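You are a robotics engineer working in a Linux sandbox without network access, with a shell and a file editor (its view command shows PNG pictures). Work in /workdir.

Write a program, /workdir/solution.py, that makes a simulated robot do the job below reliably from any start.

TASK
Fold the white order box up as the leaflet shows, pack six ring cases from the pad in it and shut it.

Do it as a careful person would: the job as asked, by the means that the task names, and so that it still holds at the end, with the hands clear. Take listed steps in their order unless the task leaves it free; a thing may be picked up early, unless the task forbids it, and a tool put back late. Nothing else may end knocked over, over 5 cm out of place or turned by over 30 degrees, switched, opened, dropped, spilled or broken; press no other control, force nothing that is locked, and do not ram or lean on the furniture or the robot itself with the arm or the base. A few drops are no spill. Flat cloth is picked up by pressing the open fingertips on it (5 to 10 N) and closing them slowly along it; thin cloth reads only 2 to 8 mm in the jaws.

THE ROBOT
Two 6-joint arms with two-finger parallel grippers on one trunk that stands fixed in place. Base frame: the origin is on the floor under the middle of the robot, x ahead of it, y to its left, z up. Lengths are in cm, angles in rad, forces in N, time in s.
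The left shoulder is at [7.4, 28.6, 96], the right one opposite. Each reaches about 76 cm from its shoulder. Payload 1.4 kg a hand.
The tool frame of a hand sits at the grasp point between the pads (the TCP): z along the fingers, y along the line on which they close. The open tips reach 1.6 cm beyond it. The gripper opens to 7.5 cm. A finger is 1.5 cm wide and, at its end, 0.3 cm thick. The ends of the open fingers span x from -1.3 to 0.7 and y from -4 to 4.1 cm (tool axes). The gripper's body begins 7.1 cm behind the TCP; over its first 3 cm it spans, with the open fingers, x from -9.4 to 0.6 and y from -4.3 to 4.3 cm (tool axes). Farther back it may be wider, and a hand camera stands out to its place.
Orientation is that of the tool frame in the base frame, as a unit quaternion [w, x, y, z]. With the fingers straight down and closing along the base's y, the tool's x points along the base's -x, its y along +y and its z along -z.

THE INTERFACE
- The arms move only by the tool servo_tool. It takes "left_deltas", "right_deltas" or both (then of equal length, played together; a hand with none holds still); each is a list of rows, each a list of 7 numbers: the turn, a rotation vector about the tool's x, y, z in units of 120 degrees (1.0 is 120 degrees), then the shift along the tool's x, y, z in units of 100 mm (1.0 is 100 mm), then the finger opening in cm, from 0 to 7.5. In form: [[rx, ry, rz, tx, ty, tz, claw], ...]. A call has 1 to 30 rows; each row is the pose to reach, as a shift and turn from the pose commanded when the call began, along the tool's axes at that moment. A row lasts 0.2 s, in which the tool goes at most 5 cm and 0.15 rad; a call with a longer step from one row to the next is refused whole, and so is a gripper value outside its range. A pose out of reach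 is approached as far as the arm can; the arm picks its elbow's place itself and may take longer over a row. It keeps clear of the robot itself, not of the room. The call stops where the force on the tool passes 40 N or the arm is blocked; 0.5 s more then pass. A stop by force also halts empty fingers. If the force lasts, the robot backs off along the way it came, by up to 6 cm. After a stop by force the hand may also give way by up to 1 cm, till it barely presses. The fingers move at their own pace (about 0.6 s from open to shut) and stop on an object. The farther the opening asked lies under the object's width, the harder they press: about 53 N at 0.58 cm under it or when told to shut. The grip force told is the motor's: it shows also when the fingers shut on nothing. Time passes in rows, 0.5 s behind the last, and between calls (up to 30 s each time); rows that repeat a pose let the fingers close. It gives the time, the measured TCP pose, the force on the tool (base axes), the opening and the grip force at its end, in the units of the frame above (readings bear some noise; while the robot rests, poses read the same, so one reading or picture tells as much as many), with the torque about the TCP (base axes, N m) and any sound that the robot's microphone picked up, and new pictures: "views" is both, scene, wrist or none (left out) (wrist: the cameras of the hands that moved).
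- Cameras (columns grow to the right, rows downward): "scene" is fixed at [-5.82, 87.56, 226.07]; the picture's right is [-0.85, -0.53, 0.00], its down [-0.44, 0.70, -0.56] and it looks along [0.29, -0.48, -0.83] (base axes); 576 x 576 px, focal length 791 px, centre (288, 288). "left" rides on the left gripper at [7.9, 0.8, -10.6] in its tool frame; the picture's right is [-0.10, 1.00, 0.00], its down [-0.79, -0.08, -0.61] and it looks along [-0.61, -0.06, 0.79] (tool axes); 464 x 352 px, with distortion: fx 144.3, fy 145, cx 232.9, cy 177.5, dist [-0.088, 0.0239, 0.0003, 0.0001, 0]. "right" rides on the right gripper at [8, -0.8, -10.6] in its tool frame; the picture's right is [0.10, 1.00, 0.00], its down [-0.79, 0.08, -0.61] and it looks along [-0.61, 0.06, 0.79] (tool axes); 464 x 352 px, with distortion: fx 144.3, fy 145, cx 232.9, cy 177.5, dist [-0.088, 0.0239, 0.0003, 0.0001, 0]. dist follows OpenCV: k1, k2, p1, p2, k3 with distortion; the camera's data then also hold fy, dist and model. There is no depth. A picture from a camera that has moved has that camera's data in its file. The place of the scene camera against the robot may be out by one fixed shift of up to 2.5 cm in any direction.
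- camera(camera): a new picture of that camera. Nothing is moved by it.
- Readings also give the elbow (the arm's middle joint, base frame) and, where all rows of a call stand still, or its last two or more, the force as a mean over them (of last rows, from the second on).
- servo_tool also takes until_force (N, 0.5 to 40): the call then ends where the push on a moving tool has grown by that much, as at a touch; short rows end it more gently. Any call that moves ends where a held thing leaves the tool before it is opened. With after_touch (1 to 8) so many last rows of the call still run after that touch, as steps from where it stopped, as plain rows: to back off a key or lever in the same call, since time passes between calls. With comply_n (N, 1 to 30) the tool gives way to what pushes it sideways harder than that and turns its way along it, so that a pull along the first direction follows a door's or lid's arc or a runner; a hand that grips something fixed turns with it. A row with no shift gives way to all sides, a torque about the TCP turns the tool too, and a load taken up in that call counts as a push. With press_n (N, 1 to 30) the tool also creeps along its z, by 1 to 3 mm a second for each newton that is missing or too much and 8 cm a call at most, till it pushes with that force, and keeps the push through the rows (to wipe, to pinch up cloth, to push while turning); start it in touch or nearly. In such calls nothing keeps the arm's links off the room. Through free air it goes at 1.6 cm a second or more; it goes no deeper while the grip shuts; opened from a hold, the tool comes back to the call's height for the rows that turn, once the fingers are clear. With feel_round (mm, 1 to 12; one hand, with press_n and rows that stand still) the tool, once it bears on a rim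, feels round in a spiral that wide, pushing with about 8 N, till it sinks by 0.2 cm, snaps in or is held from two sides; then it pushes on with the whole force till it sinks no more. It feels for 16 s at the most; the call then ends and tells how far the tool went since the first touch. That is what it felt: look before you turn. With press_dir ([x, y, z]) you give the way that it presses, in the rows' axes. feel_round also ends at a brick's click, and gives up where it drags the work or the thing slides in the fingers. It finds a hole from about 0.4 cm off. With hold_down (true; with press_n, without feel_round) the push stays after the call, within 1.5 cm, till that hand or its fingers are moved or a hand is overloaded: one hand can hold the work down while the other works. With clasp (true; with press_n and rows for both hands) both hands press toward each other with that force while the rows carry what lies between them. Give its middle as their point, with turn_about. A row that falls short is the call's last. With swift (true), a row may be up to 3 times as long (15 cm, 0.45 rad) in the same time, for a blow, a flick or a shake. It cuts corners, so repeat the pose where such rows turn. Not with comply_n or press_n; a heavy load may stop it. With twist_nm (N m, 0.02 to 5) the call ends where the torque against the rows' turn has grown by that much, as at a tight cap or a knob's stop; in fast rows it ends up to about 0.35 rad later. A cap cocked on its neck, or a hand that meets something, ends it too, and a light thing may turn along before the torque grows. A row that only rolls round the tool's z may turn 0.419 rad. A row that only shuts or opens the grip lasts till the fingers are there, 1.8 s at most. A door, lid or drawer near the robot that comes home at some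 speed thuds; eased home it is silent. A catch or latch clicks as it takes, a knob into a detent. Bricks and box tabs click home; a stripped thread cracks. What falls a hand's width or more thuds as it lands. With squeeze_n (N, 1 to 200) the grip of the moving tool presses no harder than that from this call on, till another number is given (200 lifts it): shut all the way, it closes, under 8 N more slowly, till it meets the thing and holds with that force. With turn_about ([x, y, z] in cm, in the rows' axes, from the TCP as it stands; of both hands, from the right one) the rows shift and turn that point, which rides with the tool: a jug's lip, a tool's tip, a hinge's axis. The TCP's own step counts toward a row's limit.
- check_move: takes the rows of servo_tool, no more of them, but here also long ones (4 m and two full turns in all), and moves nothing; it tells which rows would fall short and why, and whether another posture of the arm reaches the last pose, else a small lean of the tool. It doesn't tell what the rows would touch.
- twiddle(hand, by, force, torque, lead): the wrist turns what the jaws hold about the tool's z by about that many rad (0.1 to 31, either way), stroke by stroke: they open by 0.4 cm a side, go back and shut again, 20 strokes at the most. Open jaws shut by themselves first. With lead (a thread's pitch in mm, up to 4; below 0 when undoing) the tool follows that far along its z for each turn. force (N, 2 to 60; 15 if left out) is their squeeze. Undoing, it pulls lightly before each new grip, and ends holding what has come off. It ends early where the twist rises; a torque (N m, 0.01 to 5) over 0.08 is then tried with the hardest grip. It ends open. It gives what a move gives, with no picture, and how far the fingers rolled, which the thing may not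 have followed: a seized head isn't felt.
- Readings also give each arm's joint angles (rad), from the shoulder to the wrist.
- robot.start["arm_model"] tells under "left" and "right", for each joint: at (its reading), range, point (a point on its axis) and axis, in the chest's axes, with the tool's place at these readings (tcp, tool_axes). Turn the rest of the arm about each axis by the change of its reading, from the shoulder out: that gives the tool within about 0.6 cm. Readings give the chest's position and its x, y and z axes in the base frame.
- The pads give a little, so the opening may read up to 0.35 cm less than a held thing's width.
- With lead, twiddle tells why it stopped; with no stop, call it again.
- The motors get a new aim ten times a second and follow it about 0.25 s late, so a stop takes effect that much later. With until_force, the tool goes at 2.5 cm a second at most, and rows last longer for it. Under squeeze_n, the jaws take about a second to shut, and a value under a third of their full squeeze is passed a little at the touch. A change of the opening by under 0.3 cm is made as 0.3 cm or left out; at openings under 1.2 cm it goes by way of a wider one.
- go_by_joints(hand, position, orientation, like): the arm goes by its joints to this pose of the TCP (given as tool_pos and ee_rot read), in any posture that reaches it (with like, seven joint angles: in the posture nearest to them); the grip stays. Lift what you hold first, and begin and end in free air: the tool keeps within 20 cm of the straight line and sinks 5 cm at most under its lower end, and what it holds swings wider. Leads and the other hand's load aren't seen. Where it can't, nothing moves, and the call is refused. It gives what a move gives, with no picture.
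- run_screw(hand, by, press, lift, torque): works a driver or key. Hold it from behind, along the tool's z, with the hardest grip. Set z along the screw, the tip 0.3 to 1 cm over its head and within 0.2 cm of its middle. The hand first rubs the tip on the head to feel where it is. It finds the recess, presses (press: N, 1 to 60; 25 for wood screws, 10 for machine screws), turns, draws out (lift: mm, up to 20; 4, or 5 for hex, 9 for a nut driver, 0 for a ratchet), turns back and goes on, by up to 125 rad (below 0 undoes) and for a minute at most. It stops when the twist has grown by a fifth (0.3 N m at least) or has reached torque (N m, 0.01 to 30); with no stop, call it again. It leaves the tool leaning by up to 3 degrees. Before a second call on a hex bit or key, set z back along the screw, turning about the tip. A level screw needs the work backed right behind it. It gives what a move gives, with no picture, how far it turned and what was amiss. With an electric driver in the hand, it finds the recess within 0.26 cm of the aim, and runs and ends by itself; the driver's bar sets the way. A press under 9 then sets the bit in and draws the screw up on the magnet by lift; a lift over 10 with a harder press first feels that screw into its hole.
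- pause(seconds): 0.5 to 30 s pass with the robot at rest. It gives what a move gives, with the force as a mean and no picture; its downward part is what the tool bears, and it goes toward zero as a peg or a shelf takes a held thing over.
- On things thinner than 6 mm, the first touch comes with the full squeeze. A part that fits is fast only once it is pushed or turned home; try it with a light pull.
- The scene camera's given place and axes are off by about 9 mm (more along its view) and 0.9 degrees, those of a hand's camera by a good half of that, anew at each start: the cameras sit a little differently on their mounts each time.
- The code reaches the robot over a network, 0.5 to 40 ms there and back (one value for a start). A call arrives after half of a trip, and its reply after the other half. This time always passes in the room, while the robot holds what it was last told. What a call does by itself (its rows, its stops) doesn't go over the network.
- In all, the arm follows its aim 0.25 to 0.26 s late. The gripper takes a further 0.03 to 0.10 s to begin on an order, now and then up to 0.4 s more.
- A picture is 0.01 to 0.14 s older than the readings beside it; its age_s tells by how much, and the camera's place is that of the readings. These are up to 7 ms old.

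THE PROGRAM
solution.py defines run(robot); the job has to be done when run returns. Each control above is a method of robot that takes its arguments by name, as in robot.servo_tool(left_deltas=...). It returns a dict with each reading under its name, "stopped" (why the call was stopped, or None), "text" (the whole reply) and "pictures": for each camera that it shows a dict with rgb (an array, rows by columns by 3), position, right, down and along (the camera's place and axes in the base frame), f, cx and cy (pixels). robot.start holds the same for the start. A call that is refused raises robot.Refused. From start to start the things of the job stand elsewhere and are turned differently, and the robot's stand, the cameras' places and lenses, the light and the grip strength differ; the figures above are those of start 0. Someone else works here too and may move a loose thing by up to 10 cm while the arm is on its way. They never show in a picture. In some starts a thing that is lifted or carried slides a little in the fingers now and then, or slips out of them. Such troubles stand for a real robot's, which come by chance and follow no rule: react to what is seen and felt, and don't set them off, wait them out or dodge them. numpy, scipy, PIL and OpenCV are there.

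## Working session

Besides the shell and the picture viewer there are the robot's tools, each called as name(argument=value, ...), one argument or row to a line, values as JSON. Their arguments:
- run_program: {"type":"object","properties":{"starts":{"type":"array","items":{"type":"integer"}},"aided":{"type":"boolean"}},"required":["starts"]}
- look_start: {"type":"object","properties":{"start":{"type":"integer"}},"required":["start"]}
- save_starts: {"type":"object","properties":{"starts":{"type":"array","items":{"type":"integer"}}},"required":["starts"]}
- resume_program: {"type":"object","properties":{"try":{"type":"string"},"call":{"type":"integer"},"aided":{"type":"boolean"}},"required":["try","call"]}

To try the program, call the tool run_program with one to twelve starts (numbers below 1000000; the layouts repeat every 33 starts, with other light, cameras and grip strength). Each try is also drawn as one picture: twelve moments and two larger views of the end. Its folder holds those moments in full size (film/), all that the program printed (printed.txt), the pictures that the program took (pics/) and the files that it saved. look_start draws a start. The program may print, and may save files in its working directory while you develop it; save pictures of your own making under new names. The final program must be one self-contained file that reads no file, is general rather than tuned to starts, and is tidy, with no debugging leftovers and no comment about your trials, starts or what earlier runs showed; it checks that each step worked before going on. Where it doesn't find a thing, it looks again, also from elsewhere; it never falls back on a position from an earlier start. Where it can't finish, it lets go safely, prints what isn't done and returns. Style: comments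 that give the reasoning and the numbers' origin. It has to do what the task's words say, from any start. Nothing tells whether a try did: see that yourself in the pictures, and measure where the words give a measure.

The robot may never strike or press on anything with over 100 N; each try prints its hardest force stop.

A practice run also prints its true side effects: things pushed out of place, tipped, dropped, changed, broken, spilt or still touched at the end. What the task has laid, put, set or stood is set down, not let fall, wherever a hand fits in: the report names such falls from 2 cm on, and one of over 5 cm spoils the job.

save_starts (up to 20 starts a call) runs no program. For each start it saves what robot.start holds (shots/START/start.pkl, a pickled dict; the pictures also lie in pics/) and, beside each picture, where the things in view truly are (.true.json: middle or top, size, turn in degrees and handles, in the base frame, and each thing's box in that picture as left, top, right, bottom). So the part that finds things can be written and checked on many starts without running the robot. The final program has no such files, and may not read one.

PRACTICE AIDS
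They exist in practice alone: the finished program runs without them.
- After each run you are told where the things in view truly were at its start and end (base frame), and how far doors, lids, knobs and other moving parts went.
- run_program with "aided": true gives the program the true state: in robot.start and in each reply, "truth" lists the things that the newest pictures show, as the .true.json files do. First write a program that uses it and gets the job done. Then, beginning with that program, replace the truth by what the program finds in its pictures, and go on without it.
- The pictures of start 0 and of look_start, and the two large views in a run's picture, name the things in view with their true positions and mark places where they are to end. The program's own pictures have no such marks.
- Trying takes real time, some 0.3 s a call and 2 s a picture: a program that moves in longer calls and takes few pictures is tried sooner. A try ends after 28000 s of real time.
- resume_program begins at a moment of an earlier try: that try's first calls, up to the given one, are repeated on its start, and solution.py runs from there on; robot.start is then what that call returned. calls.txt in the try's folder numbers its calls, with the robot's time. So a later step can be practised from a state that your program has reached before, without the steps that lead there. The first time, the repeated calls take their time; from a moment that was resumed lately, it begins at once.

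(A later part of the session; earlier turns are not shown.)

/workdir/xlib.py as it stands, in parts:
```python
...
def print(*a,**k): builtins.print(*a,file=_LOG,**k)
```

```bash
cd /workdir && cat src/f_tray.py src/h_pack.py dev.py
```

```text
# ---------------------------------------------------------------------------------------------- tray

# Points on the four edges of the wedge that the shut fingers form, from TIP in tool axes.
WEDGE = np.array([[x, y * (0.3 + 0.27 * h), -h] for h in np.arange(0, 5, 0.1) for x in (0.8, -0.6 - 1.1 * h)
                  for y in (1, -1)])


def hand_axes(box, over_x, over_y, plate):
    """Fingers down, the body leaning over toward the box's +X and +Y, the broad side toward the azimuth `plate`."""
    along = -box.axes @ [np.tan(np.radians(over_x)), np.tan(np.radians(over_y)), 1]
    return tool_axes(along, np.cross(box.axes @ [cos(plate), sin(plate), 0], along))


def touch_from_behind(box, name, spot, R):
    """Where the shut fingers' end is when they touch a panel's outside at `spot` or at its rim.

    Also gives the place of the touch, in the flat blank, and the panel's normal.
    """
    face, t = box.panel_poses()[name]
    wedge = WEDGE @ R.T @ face + [*spot, 0]
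    touching = max(wedge[within(PANELS[name][3], wedge)], key=lambda p: p[2])
    return face @ [*spot, -touching[2]] + t, touching, face[:, 2]


@contextmanager
def holding_floor(rig, arm, box, off_middle=5):
    """The shut fingers press the floor panel on the table: the right hand's at its front, the left's at its back."""
    s = -arm.side
    spot = box.at(-1, off_middle * s, CARD)

    def way(R):
        # The robot calls an arm blocked when it is some 11 cm short of its aim, so a soft posture presses less.
        give = np.linalg.norm(arm.forward(arm.aim(spot, R, 0, -UP))[0] - arm.forward(arm.aim(spot, R, 0))[0])
        return ([arm.aim(spot + z * UP, R, 0) for z in (10, 6, 3, 1.5, 0.8, 0.3)] +
                [arm.aim(spot, R, 0, -f * UP) for f in np.linspace(0, min(22, 9.3 / give), 6)])

    rig.park(rig.left if arm is rig.right else rig.right)
    options = product((20, 30, 40), (-5, -15, -25, -35), (0, -40))
    down = need(rig.first_clear(arm, (way(hand_axes(box, x, y * s, plate * s)) for y, x, plate in options)), 'the floor panel')
    rig.travel(arm, down[0])
    rig.move(arm, *down[1:])
    try:
        yield
    finally:
        rig.fly(arm, *down[-3::-2], down[0])


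def fold_ear(rig, box, name):
    """Push an ear round with the shut fingertips, far past square since it springs back.

    The hand leans out past the ear's end, to push low and far from the crease. A push on the top edge would
    bend the side wall in past upright, and the ear's lower corner would jam on the floor.
    """
    arm, top = (rig.left, 165) if name in BACK_EARS else (rig.right, 150)
    side, _, _, outline = PANELS[name]
    start, standing, signs = box.angles[name], box.angles[side], np.sign(outline[0])
    spot = signs * [SIDE_X + 1.8, EAR_Y + 3.6]
    angles = np.r_[np.arange(start - 20, top, 8), [top] * 10, np.linspace(top, 0.6 * top - 15, 6)]
    sides = standing + np.interp(angles, np.array([0, 20, 90, 150]) + start / 4, [0, 8, 4, -6])

    def way(R):
        tips, pushes = [], []
        for angle, upright in zip(angles, sides):
            tip, touching, normal = touch_from_behind(box.folded({name: angle, side: upright}), name, spot, R)
            moment = np.interp(angle - start, [-1, 0, 20, 150 - start], [0, 2, 6, 10])
            tips += [tip]
            pushes += [normal * moment / max(2.5, abs(touching[1]) - EAR_Y)]
        return ([arm.aim(tips[0] * [1, 1, 0] + (TABLE + z) * UP, R, 0) for z in (10, 6)] +
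                [arm.aim(tip, R, 0, push) for tip, push in zip(tips, pushes)] +
                [arm.aim(tips[-1] * [1, 1, 0] + (TABLE + z) * UP, R, 0) for z in (6, 10)])

    s = signs[1]
    options = (product((-30, -40, -20, -50), (40, 30), (35, 60)) if signs[0] > 0 else
               product((0, 10, -10), (40, 30, 20), (60, 90, 45)))
    ways = (way(hand_axes(box, x, y * s, plate * s)) for x, y, plate in options)
    first, *rest = need(rig.first_clear(arm, ways), f'the {name}')
    rig.travel(arm, first)
    rig.move(arm, *rest) or rig.rise(arm)
    box.angles[name] = 0.565 * top


def fold_ears(rig, box, names):
    with holding_floor(rig, rig.right if names[0] in BACK_EARS else rig.left, box):
        for name in names:
            fold_ear(rig, box, name)


def front_way(rig, box, poses, places):
    """Waypoints at the front wall, for the first of the right hand's places and slants that has them all in reach."""
    for along, slant in places:
        c = Crease(rig.right, box, 'front wall', -1, along, slant)
        if rig.clear(c.arm, poses(c)):
            return c, poses(c)
    raise OutOfReach('the front wall is out of reach')


def raise_front(rig, box):
    """Lift the free edge of the front strip on the outer pad and carry it up to the ears."""
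    def poses(c):
        L = c.width

        def at(u, z, press=0.0, inward=0.0):
            return c.pose(u, z, -35, 4, OUTER, press, None, inward)

        way = [at(L + 1.5, z) for z in (10, 5, 2.5, 1.2, 0.5, 0.3)] + [at(u, 0.3) for u in (L + 0.5, L - 0.5)]
        way += [at(r * cos(a), 0.3 + r * sin(a), -2 * cos(a), 1.5 + 1.5 * sin(a))
                for a, r in zip(np.linspace(0, 105, 16), np.linspace(L - 1.2, 8, 16))]
        return way + [way[-1]] * 8 + [at(u, z) for u, z in ((0, 8), (2, 8), (4, 8), (6, 8), (8, 12))]

    with holding_floor(rig, rig.left, box):
        c, way = front_way(rig, box, poses, ((along, slant) for slant in range(0, 45, 5) for along in (0, -3)))
        rig.travel(c.arm, way[0])
        rig.move(c.arm, *way[1:]) or rig.rise(c.arm)
    box.angles['front wall'] = 49


def roll_poses(c):
    """Turn the inner wall over and down with the inner fingertip and pinch it to the front wall.

    The fingertip has to stay on the wall's face: were the wall's end to get onto the pad, it would jam there.
    """
    bent = c.box.angles['wall top'] + c.box.angles['inner wall']
    if bent < 62:                               # the fingertip first pushes the whole strip upright
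        def touch(front, inner, off=0.3):
            heading = front + inner
            return (5.6 * cos(front) + 3.3 * cos(heading) + off * sin(heading),
                    5.6 * sin(front) + 3.3 * sin(heading) - off * cos(heading) + CARD / 2)

        u, z = touch(c.angle, bent, 2.5)
        steps = [(u + 0.5, 11, -40, 5, 0, 0), (u + 0.5, max(z, 6), -40, 5, 0, 0)]
        steps += [(*touch(c.angle + share * (86 - c.angle), bent + 12 * share), -40, 5, 0, 3 * share)
                  for share in np.linspace(0, 1, 5)]
        steps += [(-1.8, 8.3, -40, 6, 1, 3), (-2.4, 8, -38, 6, 2, 2.5), (-3, 7.5, -33, 5.6, 3, 2), (-3.3, 6.8, -26, 5, 4.5, 1),
                  (-3.3, 5.8, -18, 4.6, 5.5, 0), (-3.1, 4.8, -10, 4, 6, 0), (-2.8, 3.8, -4, 3.5, 7, 0)]
    else:                                       # it is bent over already, so the outer finger raises the front wall
        steps = [(u, z, -40, gap, 0, inward) for u, z, gap, inward in
                 ((-1.1, 13.3, OPEN, 0), (-1.1, 8.4, OPEN, 0), (-3.3, 8.5, OPEN, 2), (-5.4, 8.7, OPEN, 4), (-5.4, 9.2, OPEN, 4),
                  (-4.4, 8.3, 6.1, 4), (-3.3, 7.4, 4.7, 4))]
        steps += [(-3.3, 6.6, -33, 4.3, 2, 3), (-3.3, 5.8, -22, 3.9, 4, 3), (-3.1, 4.8, -10, 3.5, 6, 2), (-2.8, 3.8, -4, 3.2, 7, 1)]
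    steps += [(-2.6, 2.4, 0, 3.1, 9, 0)] * 3
    return ([c.pose(u, z, lean, gap, press=press, inward=inward) for u, z, lean, gap, press, inward in steps] +
            [c.pose(0.3, 2, 0, gap, OUTER, press) for gap, press in
             ((2.6, 11), (2.2, 12), (1.8, 12), (1.8, 12), (1.8, 4), (1, 2), (1, 2))])


def press_tabs(rig, c):
    """Press on the pinched wall's top until its tabs click into the floor, which takes about 20 N."""
    arm, box = rig.left, c.box
    Y = FRONT_Y - c.now()[0] - 0.3              # the ridge is next to the pinching hand's inner finger

    def way(X, over_y):
        spot, R = box.at(X, Y, 5.4), hand_axes(box, 10, over_y, 60)
        return ([arm.aim(spot + z * UP, R, 0) for z in (4, 2, 1, 0.3)] +
                [arm.aim(spot, R, 0, -f * UP) for f in (4, 10, 16, 21, 25, 28)])

    aside = arm.aim(box.at(6, 3, 11), hand_axes(box, 5, 15, 60), 0)
    rig.fly(arm, aside)
    down = need(rig.first_clear(arm, (way(X, over_y) for over_y in (0, 10, 20) for X in (5, 7, 8.5, 3))), 'the wall top')
    rig.fly(arm, down[0])
    rig.move(arm, *down[1:])
    report('rolled', rig, c)
    rig.fly(arm, *down[-3::-2], down[0], aside)


def lock_front(rig, box):
    """Roll the front strip over the ears and press it home. The right hand slants to leave the left one room."""
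    clicks = rig.clicks
    with holding_floor(rig, rig.left, box):
        c, way = front_way(rig, box, roll_poses, ((-7, 20), (-5, 20), (-4, 25), (-7, 30), (-3, 30), (-5, 35), (-7, 40), (-3, 20)))
        rig.travel(c.arm, way[0])
        rig.move(c.arm, *np.repeat(way[1:], 3, 0))      # in a hurry the jaws would shut before the soft arm is down
    report('rolled', rig, c)
    try:
        if c.arm.width < 1.6:
            press_tabs(rig, c)
    finally:
        rig.fly(c.arm, *[c.pose(u, z, lean, gap, OUTER) for u, z, lean, gap in
                         ((0.5, 2.5, 0, 2), (1, 3, 0, 3.5), (2, 5, -10, 6), (3.5, 9, -20, OPEN), (5, 13, -20, OPEN))])
    box.angles |= LOCKED if rig.clicks > clicks else {'front wall': 52, 'wall top': 20, 'inner wall': 72}


# ------------------------------------------------------------------------------------------- packing
# Two rows of three, farthest from the arm first. The fingers close across the rows, or across the columns where the
# arm reaches better that way, and there are 2 cm for them. Slanted by 20 degrees or more they clear the walls.

PLANS = [(0, [(X, Y) for Y in (3.3, -2.9) for X in (5.5, 0, -5.5)], (20, 25, 30, 35)),
         (90, [(X, Y) for Y in (3.4, -2.2) for X in (5.9, 0, -5.9)], (20, 25, 30, 35, 40))]


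def case_grip(arm, centre, yaw, slant, opening, rise=0.0, press=0.0):
    """Waypoint with the fingers on two faces of a case, slanting back toward the robot."""
    R = yawed(yaw) @ turn([0, -np.radians(slant), 0]) @ DOWN
    return arm.aim(centre + 0.3 * R[:, 2] + rise * UP, R, opening, -press * UP)


def in_reach(arm, centre, yaw, slant):
    return min(arm.slack(case_grip(arm, centre, yaw, slant, 5, rise)) for rise in (0, 7)) > 0.04


def packing_plan(rig, box):
    """For each place in the box: its centre, the hand's yaw there and the slants that reach it."""
    for heading, places, slants in PLANS:
        centres, yaw = [box.at(*place, CARD + CASE_HEIGHT / 2) for place in places], box.yaw + heading
        plan = [(centre, yaw, [slant for slant in slants if in_reach(rig.right, centre, yaw, slant)]) for centre in centres]
        if all(slants for *_, slants in plan):
            return plan
    raise OutOfReach('the inside of the box is out of reach')


def choose_grip(arm, centre, yaw, slants):
    """The hand's yaw and slant at a case, and its slant in the box. Where these differ the case is set down on an edge."""
    yaws = sorted(((yaw + 45) % 90 - 45 + quarter for quarter in (-90, 0, 90)), key=lambda a: abs(a - 15))[:2]
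    options = [(a + twist, slant, there) for a in yaws for twist in (0, -12, 12) for slant in range(20, 55, 5) for there in slants
               if abs(slant - there) <= 15 and in_reach(arm, centre, a + twist, slant)]
    return min(need(options, 'a ring case'),
               key=lambda o: 3 * abs(o[1] - o[2]) + o[1] + 2 * abs((o[0] - yaw + 45) % 90 - 45) + abs(o[0] - 15) / 20)


def pick_case(rig, centre, yaw, slant):
    """Grip a case and lift it just clear of the walls. True if it is in the fingers then."""
    arm = rig.right
    grip = partial(case_grip, arm, centre, yaw, slant)
    rig.travel(arm, grip(6.4, 5))
    if rig.move(arm, *[grip(6.4, rise) for rise in (3, 1.8, 0.7, 0, 0)], *[grip(CASE - 0.4)] * 4) and holds_case(arm):
        rig.move(arm, *[grip(CASE - 0.4, rise) for rise in (1, 3, 5.5)])
        if holds_case(arm):
            return True
    rig.fly(arm, np.r_[arm.sent[:6], 6.4], grip(6.4, 7))
    return False


def holds_case(arm):
    return arm.grip > 4 and abs(arm.width - CASE) < 0.5


def set_case(rig, centre, yaw, slant):
    """Lower the held case onto the box's floor and let go."""
    grip = partial(case_grip, rig.right, centre, yaw, slant)
    rig.move(rig.right, *[grip(CASE - 0.4, rise) for rise in (4, 2, 0.8, 0.3)], *[grip(CASE - 0.4, 0, 2)] * 2)
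    rig.fly(rig.right, *[grip(CASE + 0.7, rise) for rise in (0, 0, 1, 3, 5, 7)])


# ---- dev hooks
import pickle, os, glob, sys, time
np.set_printoptions(precision=2, suppress=True, linewidth=200)
_LOG = open('log.txt', 'w', buffering=1)
DEV = {'spy': None, 'job': None, 'trace': {}, 'n0': 0, 't': 0}
def log(*a): print(*[round(float(v), 2) if isinstance(v, (float, np.floating)) else v for v in a], file=_LOG)
TRUE = {'box': None, 'seen': set(), 'cases': []}
def note_truth(reply):
    DEV['t'] = reply.get('t', DEV['t'])
    if not reply.get('truth'): return
    box = TRUE['box'] = TRUE['box'] or Box(0, 0, 0); TRUE['seen'] = set(); TRUE['cases'] = []
    for t in reply['truth']:
        n = t['name']
        if n == 'white order box': box.x, box.y, box.yaw = *t['centre'][:2], (t['yaw'] + 90) % 360 - 90; TRUE['tilt'] = t.get('tilt', 0); TRUE['seen'].add('floor')
        elif n.startswith('white order box ') and 'now' in t: box.angles[n[16:]] = t['now']; TRUE['seen'].add(n[16:])
        elif n == 'ring case': TRUE['cases'].append((np.array(t['centre']), t['yaw'], t.get('tilt', 0)))
def short(n): return ''.join(w[0] for w in n.split())
def brief(box): return ' '.join('%s=%.0f' % (short(n), a) for n, a in box.angles.items() if abs(a) > 1.5)
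def why(rig):
    return ' | '.join(l for l in rig.reply['text'].split('\n') if 'stopped' in l or 'reach' in l)[:170]
def stamp(): return '#%d/%.0fs' % (DEV['n0'] + (DEV['spy'].n if DEV['spy'] else 0), DEV['t'])
class Spy:
    """passes calls on, notes the truth, counts calls"""
    def __init__(s, robot): s.r = robot; s.start = robot.start; s.Refused = robot.Refused; s.n = 0; note_truth(robot.start); DEV['spy'] = s
    def __getattr__(s, name):
        def call(**k):
            if DEV['t'] > DEV.get('limit', 1e9): DEV['limit'] = 1e9; raise Trouble('dev time limit')
            s.n += 1; r = getattr(s.r, name)(**k); note_truth(r)
            for l in r['text'].split('\n'):
                if any(w in l for w in ('click', 'thud', 'crack')): log('   SOUND', stamp(), l[:100])
            return r
        return call
def keep(tag, views, box):
    item = (tag, [(v.data, v.R, v.p, v.nudge.copy(), v.arm and v.arm.name) for v in views], box and (box.x, box.y, box.yaw, dict(box.angles)),
            TRUE['box'] and (TRUE['box'].x, TRUE['box'].y, TRUE['box'].yaw, dict(TRUE['box'].angles)), set(TRUE['seen']), list(TRUE['cases']), stamp())
    with open('kept.pkl', 'ab') as f: pickle.dump(item, f)
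def save_state():
    j = DEV['job']
    if j is None or j.pad is None: return
    state = dict(arms=[(a.offsets, a.shift, a.mount, a.sent) for a in j.rig.arms], edge=j.rig.edge, pad=j.pad, far=j.farthest, loose=list(j.loose), home=j.home, locked=j.locked, box=(j.box.x, j.box.y, j.box.yaw, dict(j.box.angles)))
    with open('states.pkl', 'ab') as f: pickle.dump((DEV['n0'] + DEV['spy'].n, state), f)
def load_state(job, run, call):
    best = None
    with open('/workdir/runs/%s/states.pkl' % run, 'rb') as f:
        while True:
            try: n, state = pickle.load(f)
            except EOFError: break
            if n <= call: best = state
    for a, v in zip(job.rig.arms, best['arms']): a.offsets, a.shift, a.mount = v[:3]; a.lost = True
    job.rig.edge, job.pad, job.farthest, job.home, job.box = best['edge'], best['pad'], best['far'], best['home'], Box(*best['box'])
    DEV['n0'] = call; job.loose = best.get('loose', job.loose); job.locked = best.get('locked', False)
    for a in job.rig.arms: job.rig.fly(a, a.sent)
def report(kind, *a):
    T = TRUE['box']
    if kind == 'fit':
        old, box, loose, share, count = a
        text = ' '.join('%s=%.0f%s' % (short(n), box.angles[n], '(%.0f)' % T.angles[n] if T and n in TRUE['seen'] and abs(T.angles[n] - box.angles[n]) > 2.5 else '' if not T or n in TRUE['seen'] else '?') for n in loose)
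        if T: text += ''.join(' !%s=%.0f(%.0f)' % (short(n), box.angles[n], T.angles[n]) for n in TRUE['seen'] if n not in loose and abs(T.angles[n] - box.angles[n]) > 9)
        err = ' err %.1f %.1f %.1f' % (box.x - T.x, box.y - T.y, box.yaw - T.yaw) if T and 'floor' in TRUE['seen'] else ''
        log('  %s %s %.2f/%d at %.1f %.1f %.0f%s %s' % (stamp(), 'see' if share > 0.4 else 'BAD', share, count, box.x, box.y, box.yaw, err, text))
    elif kind == 'rolled':
        rig, c = a
        if T and not isinstance(rig, Rehearsal): log('    rolled', c.along, c.slant, np.round(c.now(), 1), 'w %.1f' % c.arm.width, ' '.join('%s=%.0f' % (short(n), T.angles[n]) for n in SIDES + STRIP), 'mv', c.box.local(T.at(0, 0))[:2].round(1), 'left', c.box.local(rig.left.tip()[0]).round(1))
    elif kind == 'pressed':
        rig, c, most = a
        if T and not isinstance(rig, Rehearsal): log('    pressed', most, np.round(c.now(), 1), 'w %.1f f %.0f' % (c.arm.width, np.linalg.norm(c.arm.force)), 'true %.0f' % T.angles[c.name], 'mv', c.box.local(T.at(0, 0))[:2].round(1))
    else:
        centre, yaw = a[:2]
        true = min(TRUE['cases'], key=lambda c: np.linalg.norm(c[0] - centre)) if TRUE['cases'] else None
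        log('  %s case' % stamp(), centre[:2].round(1), [round(float(v)) for v in a[1:]], *(['err', (centre - true[0])[:2].round(1), round((yaw - true[1] + 45) % 90 - 45)] if true else []))
def _announce(name):
    f = globals()[name]
    def g(rig, *a, **k):
        if not isinstance(rig, Rehearsal): save_state(); log(stamp(), name, *[v for v in [*a, *k.values()] if isinstance(v, str)])
        return f(rig, *a, **k)
    g.__name__ = name; globals()[name] = g
for _n in 'lift stand overbend carry fold_ear raise_front lock_front press_tabs roll_onto start_lid raise_back shut_lid pick_case set_case'.split(): _announce(_n)
_move = Rig.move
def _traced(self, arm, *way):
    n = DEV['trace'].get(sys._getframe(1).f_code.co_name)
    if not n: return _move(self, arm, *way)
    box = DEV['job'].box
    for i in range(0, len(way), n):
        ok = _move(self, arm, *way[i:i + n]); T = TRUE['box']
        ch = ' '.join('%s=%.0f' % (short(k), v) for k, v in T.angles.items() if k in TRUE['seen'] and abs(v - box.angles[k]) > 2.5) if T else ''
        log('      ', arm.name[0], box.local(arm.tip()[0]).round(1), 'w %.1f g %.0f f %.0f' % (arm.width, arm.grip, np.linalg.norm(arm.force)), ch, *(['mv', (T.at(0, 0) - box.at(0, 0))[:2].round(1), round(T.yaw - box.yaw)] if T else []))
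        if not ok: return False
    return True
Rig.move = _traced
_init = Job.__init__
def _job(self, rig): _init(self, rig); DEV['job'] = self
Job.__init__ = _job
```

```bash
cd /workdir && ls runs | tail -30; cat lg.sh; tail -n 45 runs/094_start41/log.txt | cut -c1-200
```

```text
085_start41
085_start43
085_start46
085_start47
085_start50
085_start52
085_start53
085_start57
085_start62
087_start33
087_start39
087_start44
087_start46
087_start52
087_start56
088_start44
089_start52
090_start33
090_start39
090_start41
090_start44
090_start46
090_start50
090_start52
090_start56
091_start41
092_start41
093_start41
094_start41
095_start41
#!/bin/bash
# lg.sh run start from to
grep -v resync runs/$1_start$2/log.txt | sed 's/^ *//; s/the force on the tool passed.*/FORCE/; s/; the commanded.*//; s/stopped in //; s/ (left hand)/L/; s/ (right hand)/R/; s/the held thing left the tool/SLID/; s/the arm was blocked.*/BLOCKED/; s/ !wt=90([0-9]*)//' | sed -n "$3,$4p" | cut -c1-${5:-130}
  #662/995s BAD 0.45/1170 at 41.0 3.8 0 err 0.3 0.2 0.2 lbe=94? rbe=85? bw=37? l=4 lf=50(57)
  #662/995s BAD 0.49/605 at 41.0 3.8 0 err 0.3 0.2 0.2 lbe=93? rbe=85? bw=37? l=5 lf=47(57)
  #671/1016s see 0.51/1163 at 41.0 3.8 0 err 0.3 0.2 0.2 lbe=93 rbe=85? bw=37 l=5 lf=48(57)
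  #678/1033s case [ 31.2 -24.5] [-54, 36, 20, 20] err [0.2 0.1] 0
#678/1033s pick_case
  #685/1042s see 0.51/164 at 41.1 3.6 1 err 0.4 -0.0 0.7 
#685/1042s set_case
  #694/1053s case [ 36.4 -31.5] [44, 44, 20, 20] err [ 0.1 -0.3] 0
#694/1053s pick_case
  #700/1062s BAD 0.44/270 at 40.9 3.7 0 err 0.2 0.1 0.3 
  #703/1064s see 0.59/268 at 40.9 3.7 0 err 0.2 0.1 0.2 
#703/1064s set_case
  #712/1074s case [ 37.3 -19.6] [43, 43, 20, 20] err [0.1 0. ] 0
#712/1074s pick_case
  #719/1083s see 0.62/266 at 40.9 3.8 0 err 0.2 0.2 0.4 
#719/1083s set_case
  #728/1093s case [ 42.7 -26.3] [41, 41, 20, 20] err [ 0.2 -0.1] 1
#728/1093s pick_case
  #735/1103s BAD 0.32/175 at 40.8 3.5 1 err 0.1 -0.1 0.6 
  #738/1105s BAD 0.40/171 at 41.2 4.1 -0 err 0.5 0.5 -0.1 
  #741/1107s BAD 0.31/183 at 40.1 3.4 -1 err -0.6 -0.2 -1.4 
#741/1107s set_case
  #751/1118s case [ 41.7 -38.2] [42, 42, 20, 20] err [ 0.  -0.4] 0
#751/1118s pick_case
  #757/1127s see 0.50/258 at 40.9 3.7 0 err 0.2 -0.0 0.3 
#757/1127s set_case
  #766/1136s case [ 48.1 -33.3] [36, 36, 20, 20] err [ 0.2 -0.5] 1
#766/1136s pick_case
  #773/1147s see 0.56/240 at 40.9 3.8 0 err 0.2 0.1 0.5 
#773/1147s set_case
  #783/1155s see 0.55/632 at 41.0 3.6 1 err 0.3 -0.1 0.5 bw=36? l=5 lf=53(57)
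count [[5.3, 3.4], [-5.4, 3.3], [0.2, -2.7], [0.2, 3.2], [5.4, -2.6], [-5.5, -2.5]]
#793/1167s shut_lid
  #820/1201s BAD 0.46/597 at 39.4 6.3 -1 err 0.3 0.1 -0.2 bw=49? l=49 lf=41(36)
  #820/1201s BAD 0.41/594 at 39.4 6.3 -1 err 0.3 0.1 -0.2 bw=49? l=49 lf=41(36)
  #829/1218s BAD 0.41/1193 at 39.4 6.3 -1 err 0.3 0.1 -0.0 bw=51? l=48? lf=39(36)
  #829/1218s BAD 0.25/135 at 19.0 6.5 -5 err -20.1 0.3 -4.0 bw=94? l=94? lf=74(36)
  #837/1240s BAD 0.45/1196 at 39.5 6.3 -1 err 0.4 0.1 -0.1 bw=52? l=48? lf=38
  #837/1240s BAD 0.21/398 at 39.0 25.1 9 err -0.1 18.9 10.2 bw=100? l=35? lf=-0(36)
  #846/1262s BAD 0.44/1182 at 39.4 6.1 -1 err 0.3 -0.1 -0.0 bw=50? l=48 lf=38
  #846/1262s BAD 0.36/595 at 39.4 6.2 -1 err 0.3 0.0 0.1 bw=49? l=49 lf=37
  #855/1285s BAD 0.39/1162 at 39.4 6.2 -1 err 0.3 -0.0 0.0 bw=49? l=49? lf=37
  #855/1285s BAD 0.18/276 at 27.8 6.4 -0 err -11.3 0.2 0.6 bw=90? l=87? lf=90(36)
TROUBLE dev time limit
fw=90 wt=78 iw=101 bw=86 l=50 lf=36 ls=90 lfe=90 lbe=89 llw=93 rs=89 rfe=90 rbe=87 rlw=90
```

```bash
cd /workdir && cat exp34.py; ls runs/083*; cut -c1-160 runs/083*/log.txt | tail -n 90
```

```text
def run(robot):
    rig = Rig(robot); box = Box(41.0, 5.2, 1, {n: 90 for n in PANELS if 'ear' in n or 'side' in n or 'wing' in n or n in ('front wall', 'wall top', 'inner wall', 'lid flap')}); L, R = rig.left, rig.right
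    box.angles |= {'lid flap': 58}
    dev_resume(rig, box, '064_start11')
    with hold_floor(rig, R, box, 2):
        start_lid(rig, L, box); dev_look(rig, box, L, 'started'); scene_look(rig, box)
        if box.angles['lid'] < 3: box.angles['lid'] = 6
        raise_back(rig, L, box); dev_look(rig, box, L, 'back up'); scene_look(rig, box)
    if box.angles['back wall'] < 30: return
    TRACE[0] = True
    shut_lid(rig, box); dev_look(rig, box, R, 'shut'); scene_look(rig, box)
    park(rig, R)
    tip, Rm = L.tip(); trace2(rig, L, box, [L.aim(tip + z * UP, Rm, 0) for z in (0, 0.5, 1, 1.5, 2, 3, 4, 6)]); rig.fly(L, L.aim(tip * [1, 1, 0] + 92 * UP, Rm, 0)); dev_look(rig, box, L, 'end')
    rig.robot.pause(seconds=20); scene_look(rig, box)
calls.txt
data.pkl
film
film.png
log.txt
pics
printed.txt
solution.py
state from /workdir/runs/064_start11/state.pkl
   resync left [-0.  0. -0.  0.  0.  0.] [-0.  0.  0.  0.  0.  0.] 496.3
   resync right [0. 0. 0. 0. 0. 0.] [-0.   -0.   -0.   -0.   -0.01  0.  ] 497.8
resume t 497.8 box 41.0 5.2 1.0 fw=89 wt=90 iw=89 lf=58 ls=90 lfe=90 lbe=89 llw=90 rs=89 rfe=90 rbe=90 rlw=90 ?bw,l,lfe,rfe,rbe,rlw
  steps 8 58
started t 514.3 box 41.0 5.2 1.0 fw=89 wt=90 iw=89 bw=10 lf=76 ls=90 lfe=90 lbe=89 llw=90 rs=89 rfe=90 rbe=90 rlw=90 ?l,lfe,llw,rfe,rbe,rlw
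 t 514.3 box 41.0 5.2 1.0 fw=89 wt=90 iw=89 bw=10 lf=76 ls=90 lfe=90 lbe=89 llw=90 rs=89 rfe=90 rbe=90 rlw=90 ?l,lfe,llw,rfe,rbe,rlw
back up t 524.2 box 41.0 5.1 1.0 fw=89 wt=90 iw=89 bw=38 l=6 lf=76 ls=90 lfe=90 lbe=90 llw=90 rs=89 rfe=90 rbe=90 rlw=90 ?l,lfe,llw,rfe,rbe,rlw
 t 524.2 box 41.0 5.1 1.0 fw=89 wt=90 iw=89 bw=38 l=6 lf=76 ls=90 lfe=90 lbe=90 llw=90 rs=89 rfe=90 rbe=90 rlw=90 ?l,lfe,llw,rfe,rbe,rlw
     [ 0.1 21.1 12.7] w 0.0 g 42.3 F [ 3.  2. -1.] l=2 rlw=86 mv [0. 0.] 0.0 
     [ 0.1 17.4 15.4] w 0.0 g 42.2 F [ 2.  1. -1.] l=3 rlw=86 mv [0. 0.] 0.0 
     [-0.2 13.9 16.8] w 0.0 g 42.4 F [ 0.  1. -2.] rlw=86 mv [0. 0.] 0.0 
     [-0.  7. 13.] w 0.0 g 41.9 F [-0.  2.  1.] bw=90 l=9 rlw=86 mv [0. 0.] 0.0 
     [-0.1  4.9 12.2] w 0.0 g 42.8 F [-3.  3.  0.] bw=91 l=24 rlw=86 mv [0. 0.] 0.0 
     [-0.2  3.5 11.7] w 0.0 g 42.6 F [-2.  3.  0.] bw=91 l=35 rlw=86 mv [0. 0.] 0.0 
     [-0.1  2.6 11. ] w 0.0 g 42.4 F [-1.  3.  1.] bw=91 l=45 rlw=86 mv [0. 0.] 0.0 
     [-0.3  1.6  9.8] w 0.0 g 41.6 F [-1.  3.  0.] bw=91 l=56 mv [0. 0.] 0.0 
     [-0.2  1.1  9.1] w 0.0 g 42.4 F [-0.  2.  1.] bw=91 l=63 mv [0. 0.] 0.0 
     [-0.3  0.8  8.8] w 0.0 g 42.2 F [-3.  3.  1.] bw=91 l=66 mv [0. 0.] 0.0 
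     [-2.3 -9.1  5.1] w 0.0 g 42.4 F [-2.  0.  0.] bw=90 l=66 mv [0. 0.] 0.0 
     [-2.3 -9.3  9.9] w 0.0 g 42.7 F [ 0.  1. -1.] bw=90 l=66 mv [ 0.  -0.1] 0.0 
     [-2.2 -8.3  9.1] w 0.0 g 42.4 F [ 0.  1. -0.] bw=90 l=66 mv [ 0.  -0.1] 0.0 
     [-2.2 -7.7  8.8] w 0.0 g 42.7 F [-3. -3.  0.] bw=90 l=66 lf=78 mv [ 0.  -0.1] 0.0 
     [-2.2 -7.2  8.5] w 0.0 g 42.1 F [-1. -2.  1.] bw=90 l=66 lf=91 mv [ 0.  -0.1] 0.0 
     [-2.2 -6.6  8.6] w 0.0 g 42.3 F [ 0. -1.  0.] bw=90 l=66 lf=104 mv [ 0.  -0.1] 0.0 
     [-2.2 -6.1  8.5] w 0.0 g 42.6 F [-1. -3.  1.] bw=90 l=66 lf=114 mv [ 0.  -0.1] 0.0 
     [-0.3  0.6  8.5] w 0.0 g 42.0 F [-2.  4.  4.] bw=90 l=67 lf=116 mv [ 0.  -0.1] 0.0 
     [-2.  -6.1  7.6] w 0.0 g 41.6 F [ 0. -1.  2.] bw=89 l=70 lf=113 mv [0.  0.1] 0.0 
     [-0.3  0.2  7.9] w 0.0 g 42.0 F [-3.  3.  5.] bw=90 l=73 lf=119 mv [0. 0.] 0.0 
     [-1.9 -6.5  6.9] w 0.0 g 42.4 F [-2. -2.  1.] bw=90 l=76 lf=109 mv [0.  0.2] -1.0 
     [-0.4  0.2  6.6] w 0.0 g 42.0 F [-3.  2.  3.] bw=88 l=84 lf=96 mv [0.  0.2] -1.0 
     [-0.6 -0.   5.4] w 0.0 g 42.1 F [-2.  2.  2.] bw=90 l=92 lf=89 mv [-0.1  0.2] -1.0 
     [-0.6 -0.   5.3] w 0.0 g 42.4 F [-0.  1.  8.] bw=90 l=92 lf=88 mv [-0.1  0.2] -1.0 
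     [-0.6  0.1  5.2] w 0.0 g 42.7 F [-2.  3. 10.] bw=90 l=92 lf=88 mv [-0.1  0.2] -1.0 
     [-0.6  0.1  5.2] w 0.0 g 42.3 F [-1.  0. 11.] bw=90 l=92 lf=88 mv [-0.1  0.2] -1.0 
shut t 553.4 box 40.9 5.3 0.0 fw=89 wt=90 iw=90 bw=90 l=92 lf=88 ls=90 lfe=90 lbe=90 llw=90 rs=89 rfe=90 rbe=90 rlw=90 ?lfe,lbe,rs,rfe,rbe,rlw
 t 553.4 box 40.9 5.3 0.0 fw=89 wt=90 iw=90 bw=90 l=92 lf=88 ls=90 lfe=90 lbe=90 llw=90 rs=89 rfe=90 rbe=90 rlw=90 ?lfe,rs,rfe,rbe,rlw
     [-0.4 -0.2  5.4] w 0.0 g 41.9 F [ 0. -1.  1.]  mv [0. 0.] 0.0 
     [-0.4 -0.2  5.5] w 0.0 g 41.8 F [-0.  0. -1.]  mv [0. 0.] 0.0 
     [-0.4 -0.1  5.9] w 0.0 g 42.4 F [-0.  0. -1.] bw=88 mv [0. 0.] 0.0 
     [-0.6  0.   6.3] w 0.0 g 42.2 F [-1. -0. -0.] bw=87 mv [0. 0.] 0.0 
     [-0.6 -0.1  6.9] w 0.0 g 42.2 F [ 0. -0. -2.] bw=87 mv [0. 0.] 0.0 
     [-0.5 -0.2  7.8] w 0.0 g 42.2 F [ 0.  0. -1.] bw=87 mv [0. 0.] 0.0 
     [-0.5 -0.1  8.9] w 0.0 g 42.6 F [ 1.  0. -2.] bw=87 mv [0. 0.] 0.0 
     [-0.5  0.  11. ] w 0.0 g 42.4 F [ 1. -1. -0.] bw=87 mv [0. 0.] 0.0 
end t 562.8 box 40.9 5.3 0.0 fw=89 wt=90 iw=90 bw=87 l=92 lf=88 ls=90 lfe=90 lbe=90 llw=90 rs=89 rfe=90 rbe=90 rlw=90 ?lfe,rs,rfe,rbe,rlw
 t 562.8 box 40.9 5.3 0.0 fw=89 wt=90 iw=90 bw=87 l=92 lf=88 ls=90 lfe=90 lbe=90 llw=90 rs=89 rfe=90 rbe=90 rlw=90 ?lfe,rs,rfe,rbe,rlw
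```

```bash
cd /workdir && ls runs/094_start41 runs/094_start41/film; grep -n "" runs/094_start41/calls.txt | sed -n '790,822p' | cut -c1-150
```

```text
runs/094_start41:
calls.txt
film
film.png
kept.pkl
log.txt
pics
printed.txt
solution.py
states.pkl

runs/094_start41/film:
00_462s.png
01_490s.png
02_544s.png
03_603s.png
04_669s.png
05_744s.png
06_785s.png
07_870s.png
08_964s.png
09_1070s.png
10_1188s.png
11_1304s.png
790:790 1163.0 s pause
791:791 1163.0 s camera
792:792 1163.9 s servo_tool
793:793 1167.0 s servo_tool
794:794 1167.0 s check_move
795:795 1167.1 s check_move
796:796 1169.4 s servo_tool
797:797 1171.9 s servo_tool
798:798 1172.6 s servo_tool
799:799 1177.6 s servo_tool
800:800 1180.5 s servo_tool
801:801 1181.2 s servo_tool
802:802 1181.9 s servo_tool
803:803 1182.7 s servo_tool
804:804 1183.4 s servo_tool
805:805 1184.1 s servo_tool
806:806 1185.2 s servo_tool
807:807 1185.9 s servo_tool
808:808 1187.0 s servo_tool
809:809 1188.4 s servo_tool
810:810 1190.5 s servo_tool
811:811 1192.4 s servo_tool
812:812 1194.7 s servo_tool
813:813 1194.9 s check_move
814:814 1194.9 s check_move
815:815 1197.4 s servo_tool
816:816 1198.4 s pause
817:817 1198.4 s camera
818:818 1199.8 s servo_tool
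819:819 1200.8 s pause
820:820 1200.8 s camera
821:821 1213.0 s check_move
822:822 1213.0 s check_move
```

View /workdir/runs/094_start41/film.png

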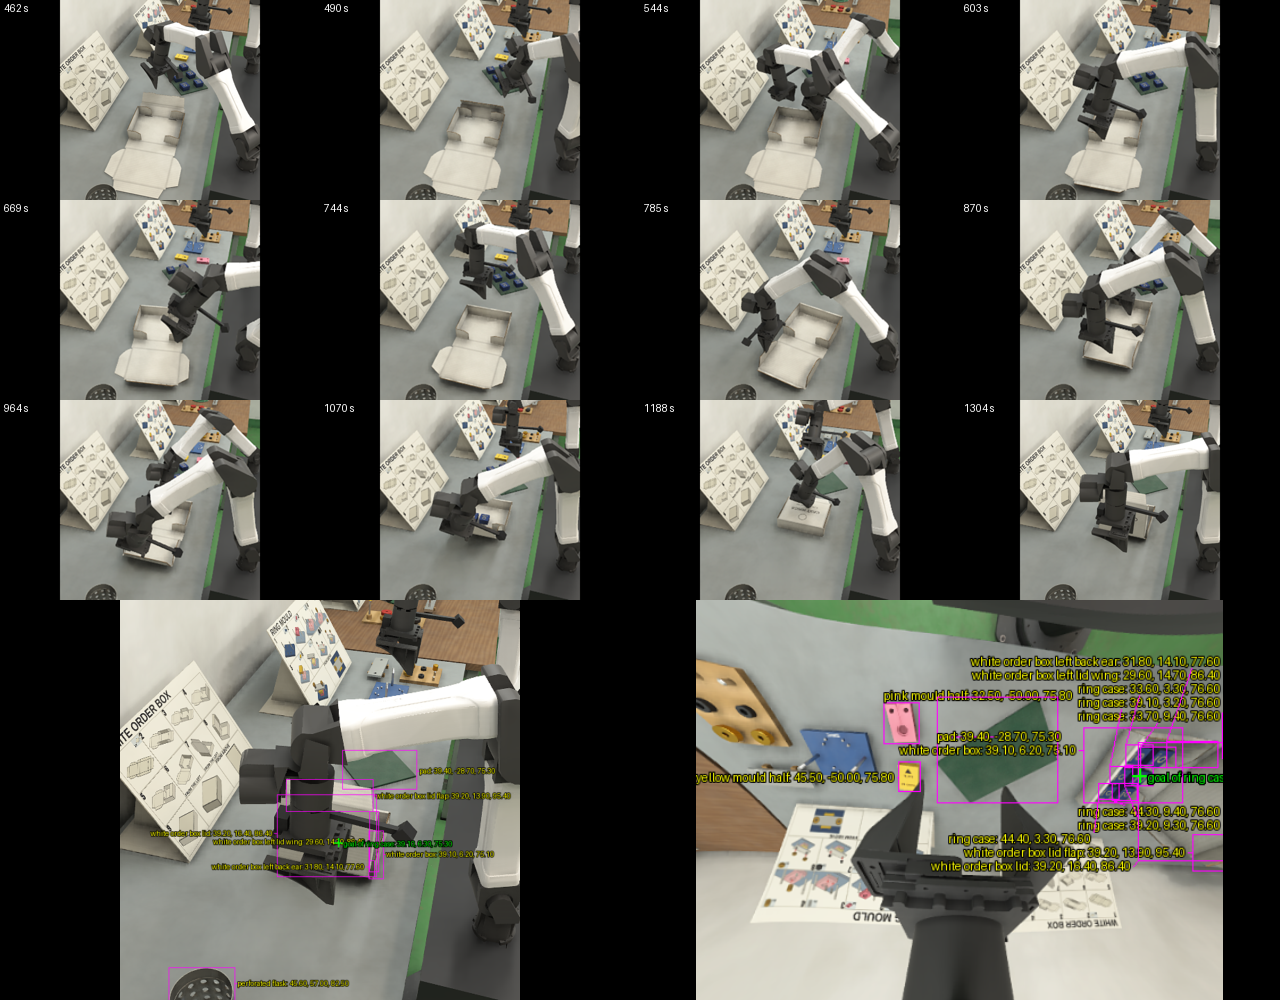

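```bash
cd /workdir && python3 -c "
from PIL import Image
im=Image.open('runs/094_start41/film/10_1188s.png'); print(im.size)
w,h=im.size
im.crop((int(w*.25),int(h*.25),int(w*.75),int(h*.8))).resize((900,990),Image.LANCZOS).save('tmp/a.png')"; grep -n "STOP\|shut_lid" runs/094_start41/log.txt | tail -5 | cut -c1-200
```

```text
(640, 400)
49:   STOP stopped in row 4 (left hand): the force on the tool passed its limit at 40 N (the readings are from after the stop); the commanded pose is now the measured one
51:   STOP stopped in row 3 (left hand): the force on the tool passed its limit at 50 N (the readings are from after the stop); the commanded pose is now the measured one
65:   STOP stopped in row 16 (right hand): the force on the tool passed its limit at 40 N (the readings are from after the stop); the commanded pose is now the measured one
72:   STOP stopped in row 14 (right hand): the force on the tool passed its limit at 40 N (the readings are from after the stop); the commanded pose is now the measured one
113:#793/1167s shut_lid
```

View /workdir/tmp/a.png

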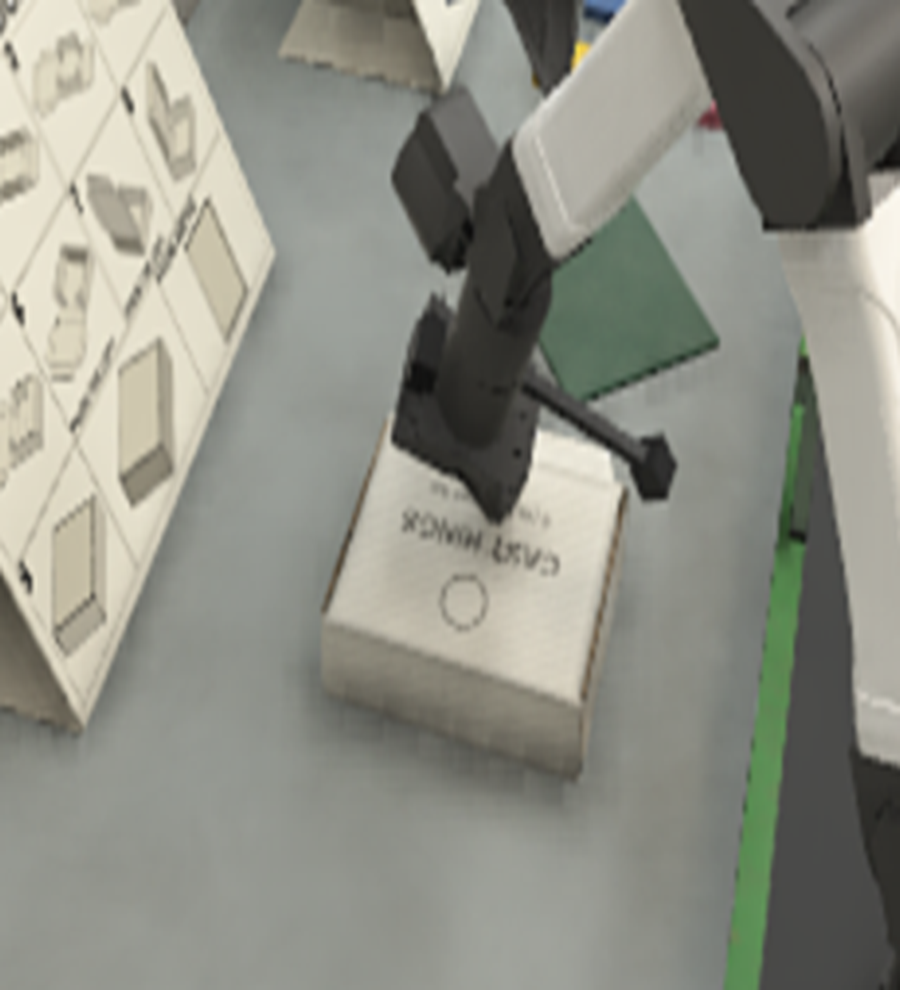

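```bash
cd /workdir && ./lg.sh 094 41 18 84 150; grep -n "def start_lid" -A22 runs/083*/solution.py | cut -c1-170
```

```text
#381/590s stand lid flap
#393/608s see 0.61/575 at 42.2 13.0 4 err -0.1 0.2 -0.3 lbe=95 rbe=86? llw=3? rlw=-1? lf=45?
#393/608s roll_onto left lid wing
cannot roll_onto the left lid wing is out of reach
place 42.18 12.97 3.66 -> 41.0 11 8
#406/618s see 0.61/544 at 42.2 13.1 4 err -0.1 0.3 -0.3 lbe=95 rbe=85 llw=2 rlw=-0? lf=41(44)
#406/618s carry
#419/638s see 0.60/546 at 41.1 10.9 8 err 0.1 0.1 0.4 lbe=95 rbe=86? llw=3? rlw=0? lf=44?
#422/642s roll_onto left lid wing
STOP row 16L: SLID
#440/668s see 0.60/560 at 41.5 10.9 9 err 0.1 0.1 0.1 lbe=95 rbe=86 llw=26 rlw=-0? lf=52
#440/668s roll_onto right lid wing
STOP row 16L: SLID
#455/692s see 0.61/577 at 41.0 11.0 8 err 0.0 0.1 0.2 lbe=94? rbe=85 llw=27? rlw=25? lf=52?
#455/692s overbend left lid wing
cannot overbend the left lid wing is out of reach
place 41.02 11.0 8.17 -> 39.5 11 0
#466/702s see 0.60/573 at 41.0 11.0 8 err 0.0 0.1 0.2 lbe=94 rbe=85? llw=27? rlw=25? lf=53?
#466/702s carry
#479/722s see 0.61/619 at 39.5 11.5 1 err 0.1 0.2 0.2 lbe=94 rbe=85? llw=27? rlw=25? lf=53?
place 39.52 11.47 1.25 -> 39.5 11 0
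#482/726s carry
#496/746s see 0.62/614 at 39.7 11.2 1 err 0.2 0.1 0.1 lbe=94 rbe=86? llw=26? rlw=24? lf=52?
#499/750s overbend left lid wing
STOP row 4L: FORCE
pressed 54 [-3.1  1.1 49.5] w 0.5 f 15 true 151 mv [ 0.7 -0.3]
STOP row 3L: FORCE
#515/774s see 0.61/608 at 36.2 10.5 -10 err 0.1 0.1 0.1 lbe=93? rbe=85 llw=93? rlw=21? lf=49?
#515/774s overbend right lid wing
pressed 54 [-3.8 -0.3 52.7] w 0.8 f 15 true 162 mv [0.1 0.1]
#531/808s see 0.62/700 at 36.6 10.7 -10 err 0.1 0.0 0.5 lbe=94 rbe=85 llw=94 rlw=93(90) lf=50
WINGS DONE
place 36.63 10.74 -9.51 -> 41.0 4 0
#539/811s carry
#552/832s BAD 0.46/615 at 41.1 4.1 0 err 0.4 0.2 0.5 lbe=94 rbe=85 llw=93 rlw=94(90) lf=51
#552/832s BAD 0.47/615 at 41.1 4.1 0 err 0.4 0.2 0.5 lbe=94 rbe=85 llw=93 rlw=94(90) lf=51
#560/844s see 0.58/1235 at 41.0 4.1 0 err 0.3 0.2 0.4 lbe=94 rbe=85 llw=93 rlw=93(90) lf=51
#568/848s start_lid
STOP row 16R: FORCE
#593/884s BAD 0.42/613 at 41.0 4.0 1 err 0.3 0.2 0.5 lbe=94 rbe=85 bw=6 l=-2 lf=57
#593/884s BAD 0.48/612 at 41.0 4.0 1 err 0.3 0.2 0.5 lbe=93 rbe=85 bw=6 l=-2 lf=56
#601/898s see 0.59/1239 at 41.0 4.0 1 err 0.3 0.2 0.6 lbe=94 rbe=85 bw=6 l=-2 lf=57
#601/898s start_lid
STOP row 14R: FORCE
#627/938s BAD 0.46/622 at 41.0 3.8 0 err 0.3 0.1 0.5 lbe=93 rbe=85 bw=8 l=-1 lf=57
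#627/938s BAD 0.46/622 at 41.0 3.8 0 err 0.3 0.1 0.5 lbe=93 rbe=85 bw=8 l=-1 lf=58
#635/952s see 0.59/1249 at 40.9 3.9 1 err 0.2 0.2 0.5 lbe=94 rbe=85 bw=9 l=-2 lf=58
#635/952s raise_back
#654/980s BAD 0.41/563 at 41.1 3.8 0 err 0.4 0.2 0.3 lbe=95? rbe=85? bw=38? l=4 lf=53(57)
#654/980s BAD 0.41/563 at 41.1 3.8 0 err 0.4 0.2 0.3 lbe=95? rbe=85? bw=38? l=4 lf=53(57)
#662/995s BAD 0.45/1170 at 41.0 3.8 0 err 0.3 0.2 0.2 lbe=94? rbe=85? bw=37? l=4 lf=50(57)
#662/995s BAD 0.49/605 at 41.0 3.8 0 err 0.3 0.2 0.2 lbe=93? rbe=85? bw=37? l=5 lf=47(57)
#671/1016s see 0.51/1163 at 41.0 3.8 0 err 0.3 0.2 0.2 lbe=93 rbe=85? bw=37 l=5 lf=48(57)
#678/1033s case [ 31.2 -24.5] [-54, 36, 20, 20] err [0.2 0.1] 0
#678/1033s pick_case
#685/1042s see 0.51/164 at 41.1 3.6 1 err 0.4 -0.0 0.7 
#685/1042s set_case
#694/1053s case [ 36.4 -31.5] [44, 44, 20, 20] err [ 0.1 -0.3] 0
#694/1053s pick_case
#700/1062s BAD 0.44/270 at 40.9 3.7 0 err 0.2 0.1 0.3 
#703/1064s see 0.59/268 at 40.9 3.7 0 err 0.2 0.1 0.2 
#703/1064s set_case
#712/1074s case [ 37.3 -19.6] [43, 43, 20, 20] err [0.1 0. ] 0
#712/1074s pick_case
#719/1083s see 0.62/266 at 40.9 3.8 0 err 0.2 0.2 0.4 
#719/1083s set_case
#728/1093s case [ 42.7 -26.3] [41, 41, 20, 20] err [ 0.2 -0.1] 1
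912:def start_lid(rig, arm, box):
913-    """Take the lid by its flap and lift its end off the table.
914-
915-    On the way down the hand keeps its lean: a crease has friction, and the flap has to be left from the bent-in side.
916-    """
917-    c = best_crease(arm, box, 'lid flap')
918-    rig.fly(arm, c.hover())
919-    height, most = clamp(rig, c, 2), c.most_lean(58)
920-
921-    def at(angle, lean, gap=0.0, out=0.0):
922-        R, t = box.folded({'back wall': 0.7 * angle, 'lid': 0.3 * angle}).panel_poses()['lid']
923-        hinge = R @ [0, FLAP_Y, CARD / 2] + t - c.origin
924-        r = height + out
925-        return c.pose(hinge @ c.out - r * sin(lean), hinge[2] + r * cos(lean), lean, gap, OUTER, -angle / 60)
926-
927-    way = [w for w in (at(angle, angle) for angle in np.linspace(0, most, 10)) if arm.slack(w) > 0.02]
928-    log('  steps', len(way), most)
929-    trace(rig, c, way + [way[-1]] * 6 + [at(angle, angle) for angle in (40, 30, 22, 18, 18)], 4)
930-    rig.fly(arm, at(18, 10, 1.5), at(18, 0, 2.5, 1), at(18, 0, 4, 2), at(18, 0, 4, 4), c.pose(1, 14, 0, 4), c.pose(5, 14, 0, 0))
931-
932-
933-def on_lid(arm, box, back, lid, d, lean=45, push=0.0, off=0.0, gap=0.0):
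934-    """Waypoint with the shut fingers on the lid's outside, d from its crease, for these angles of the creases."""
```

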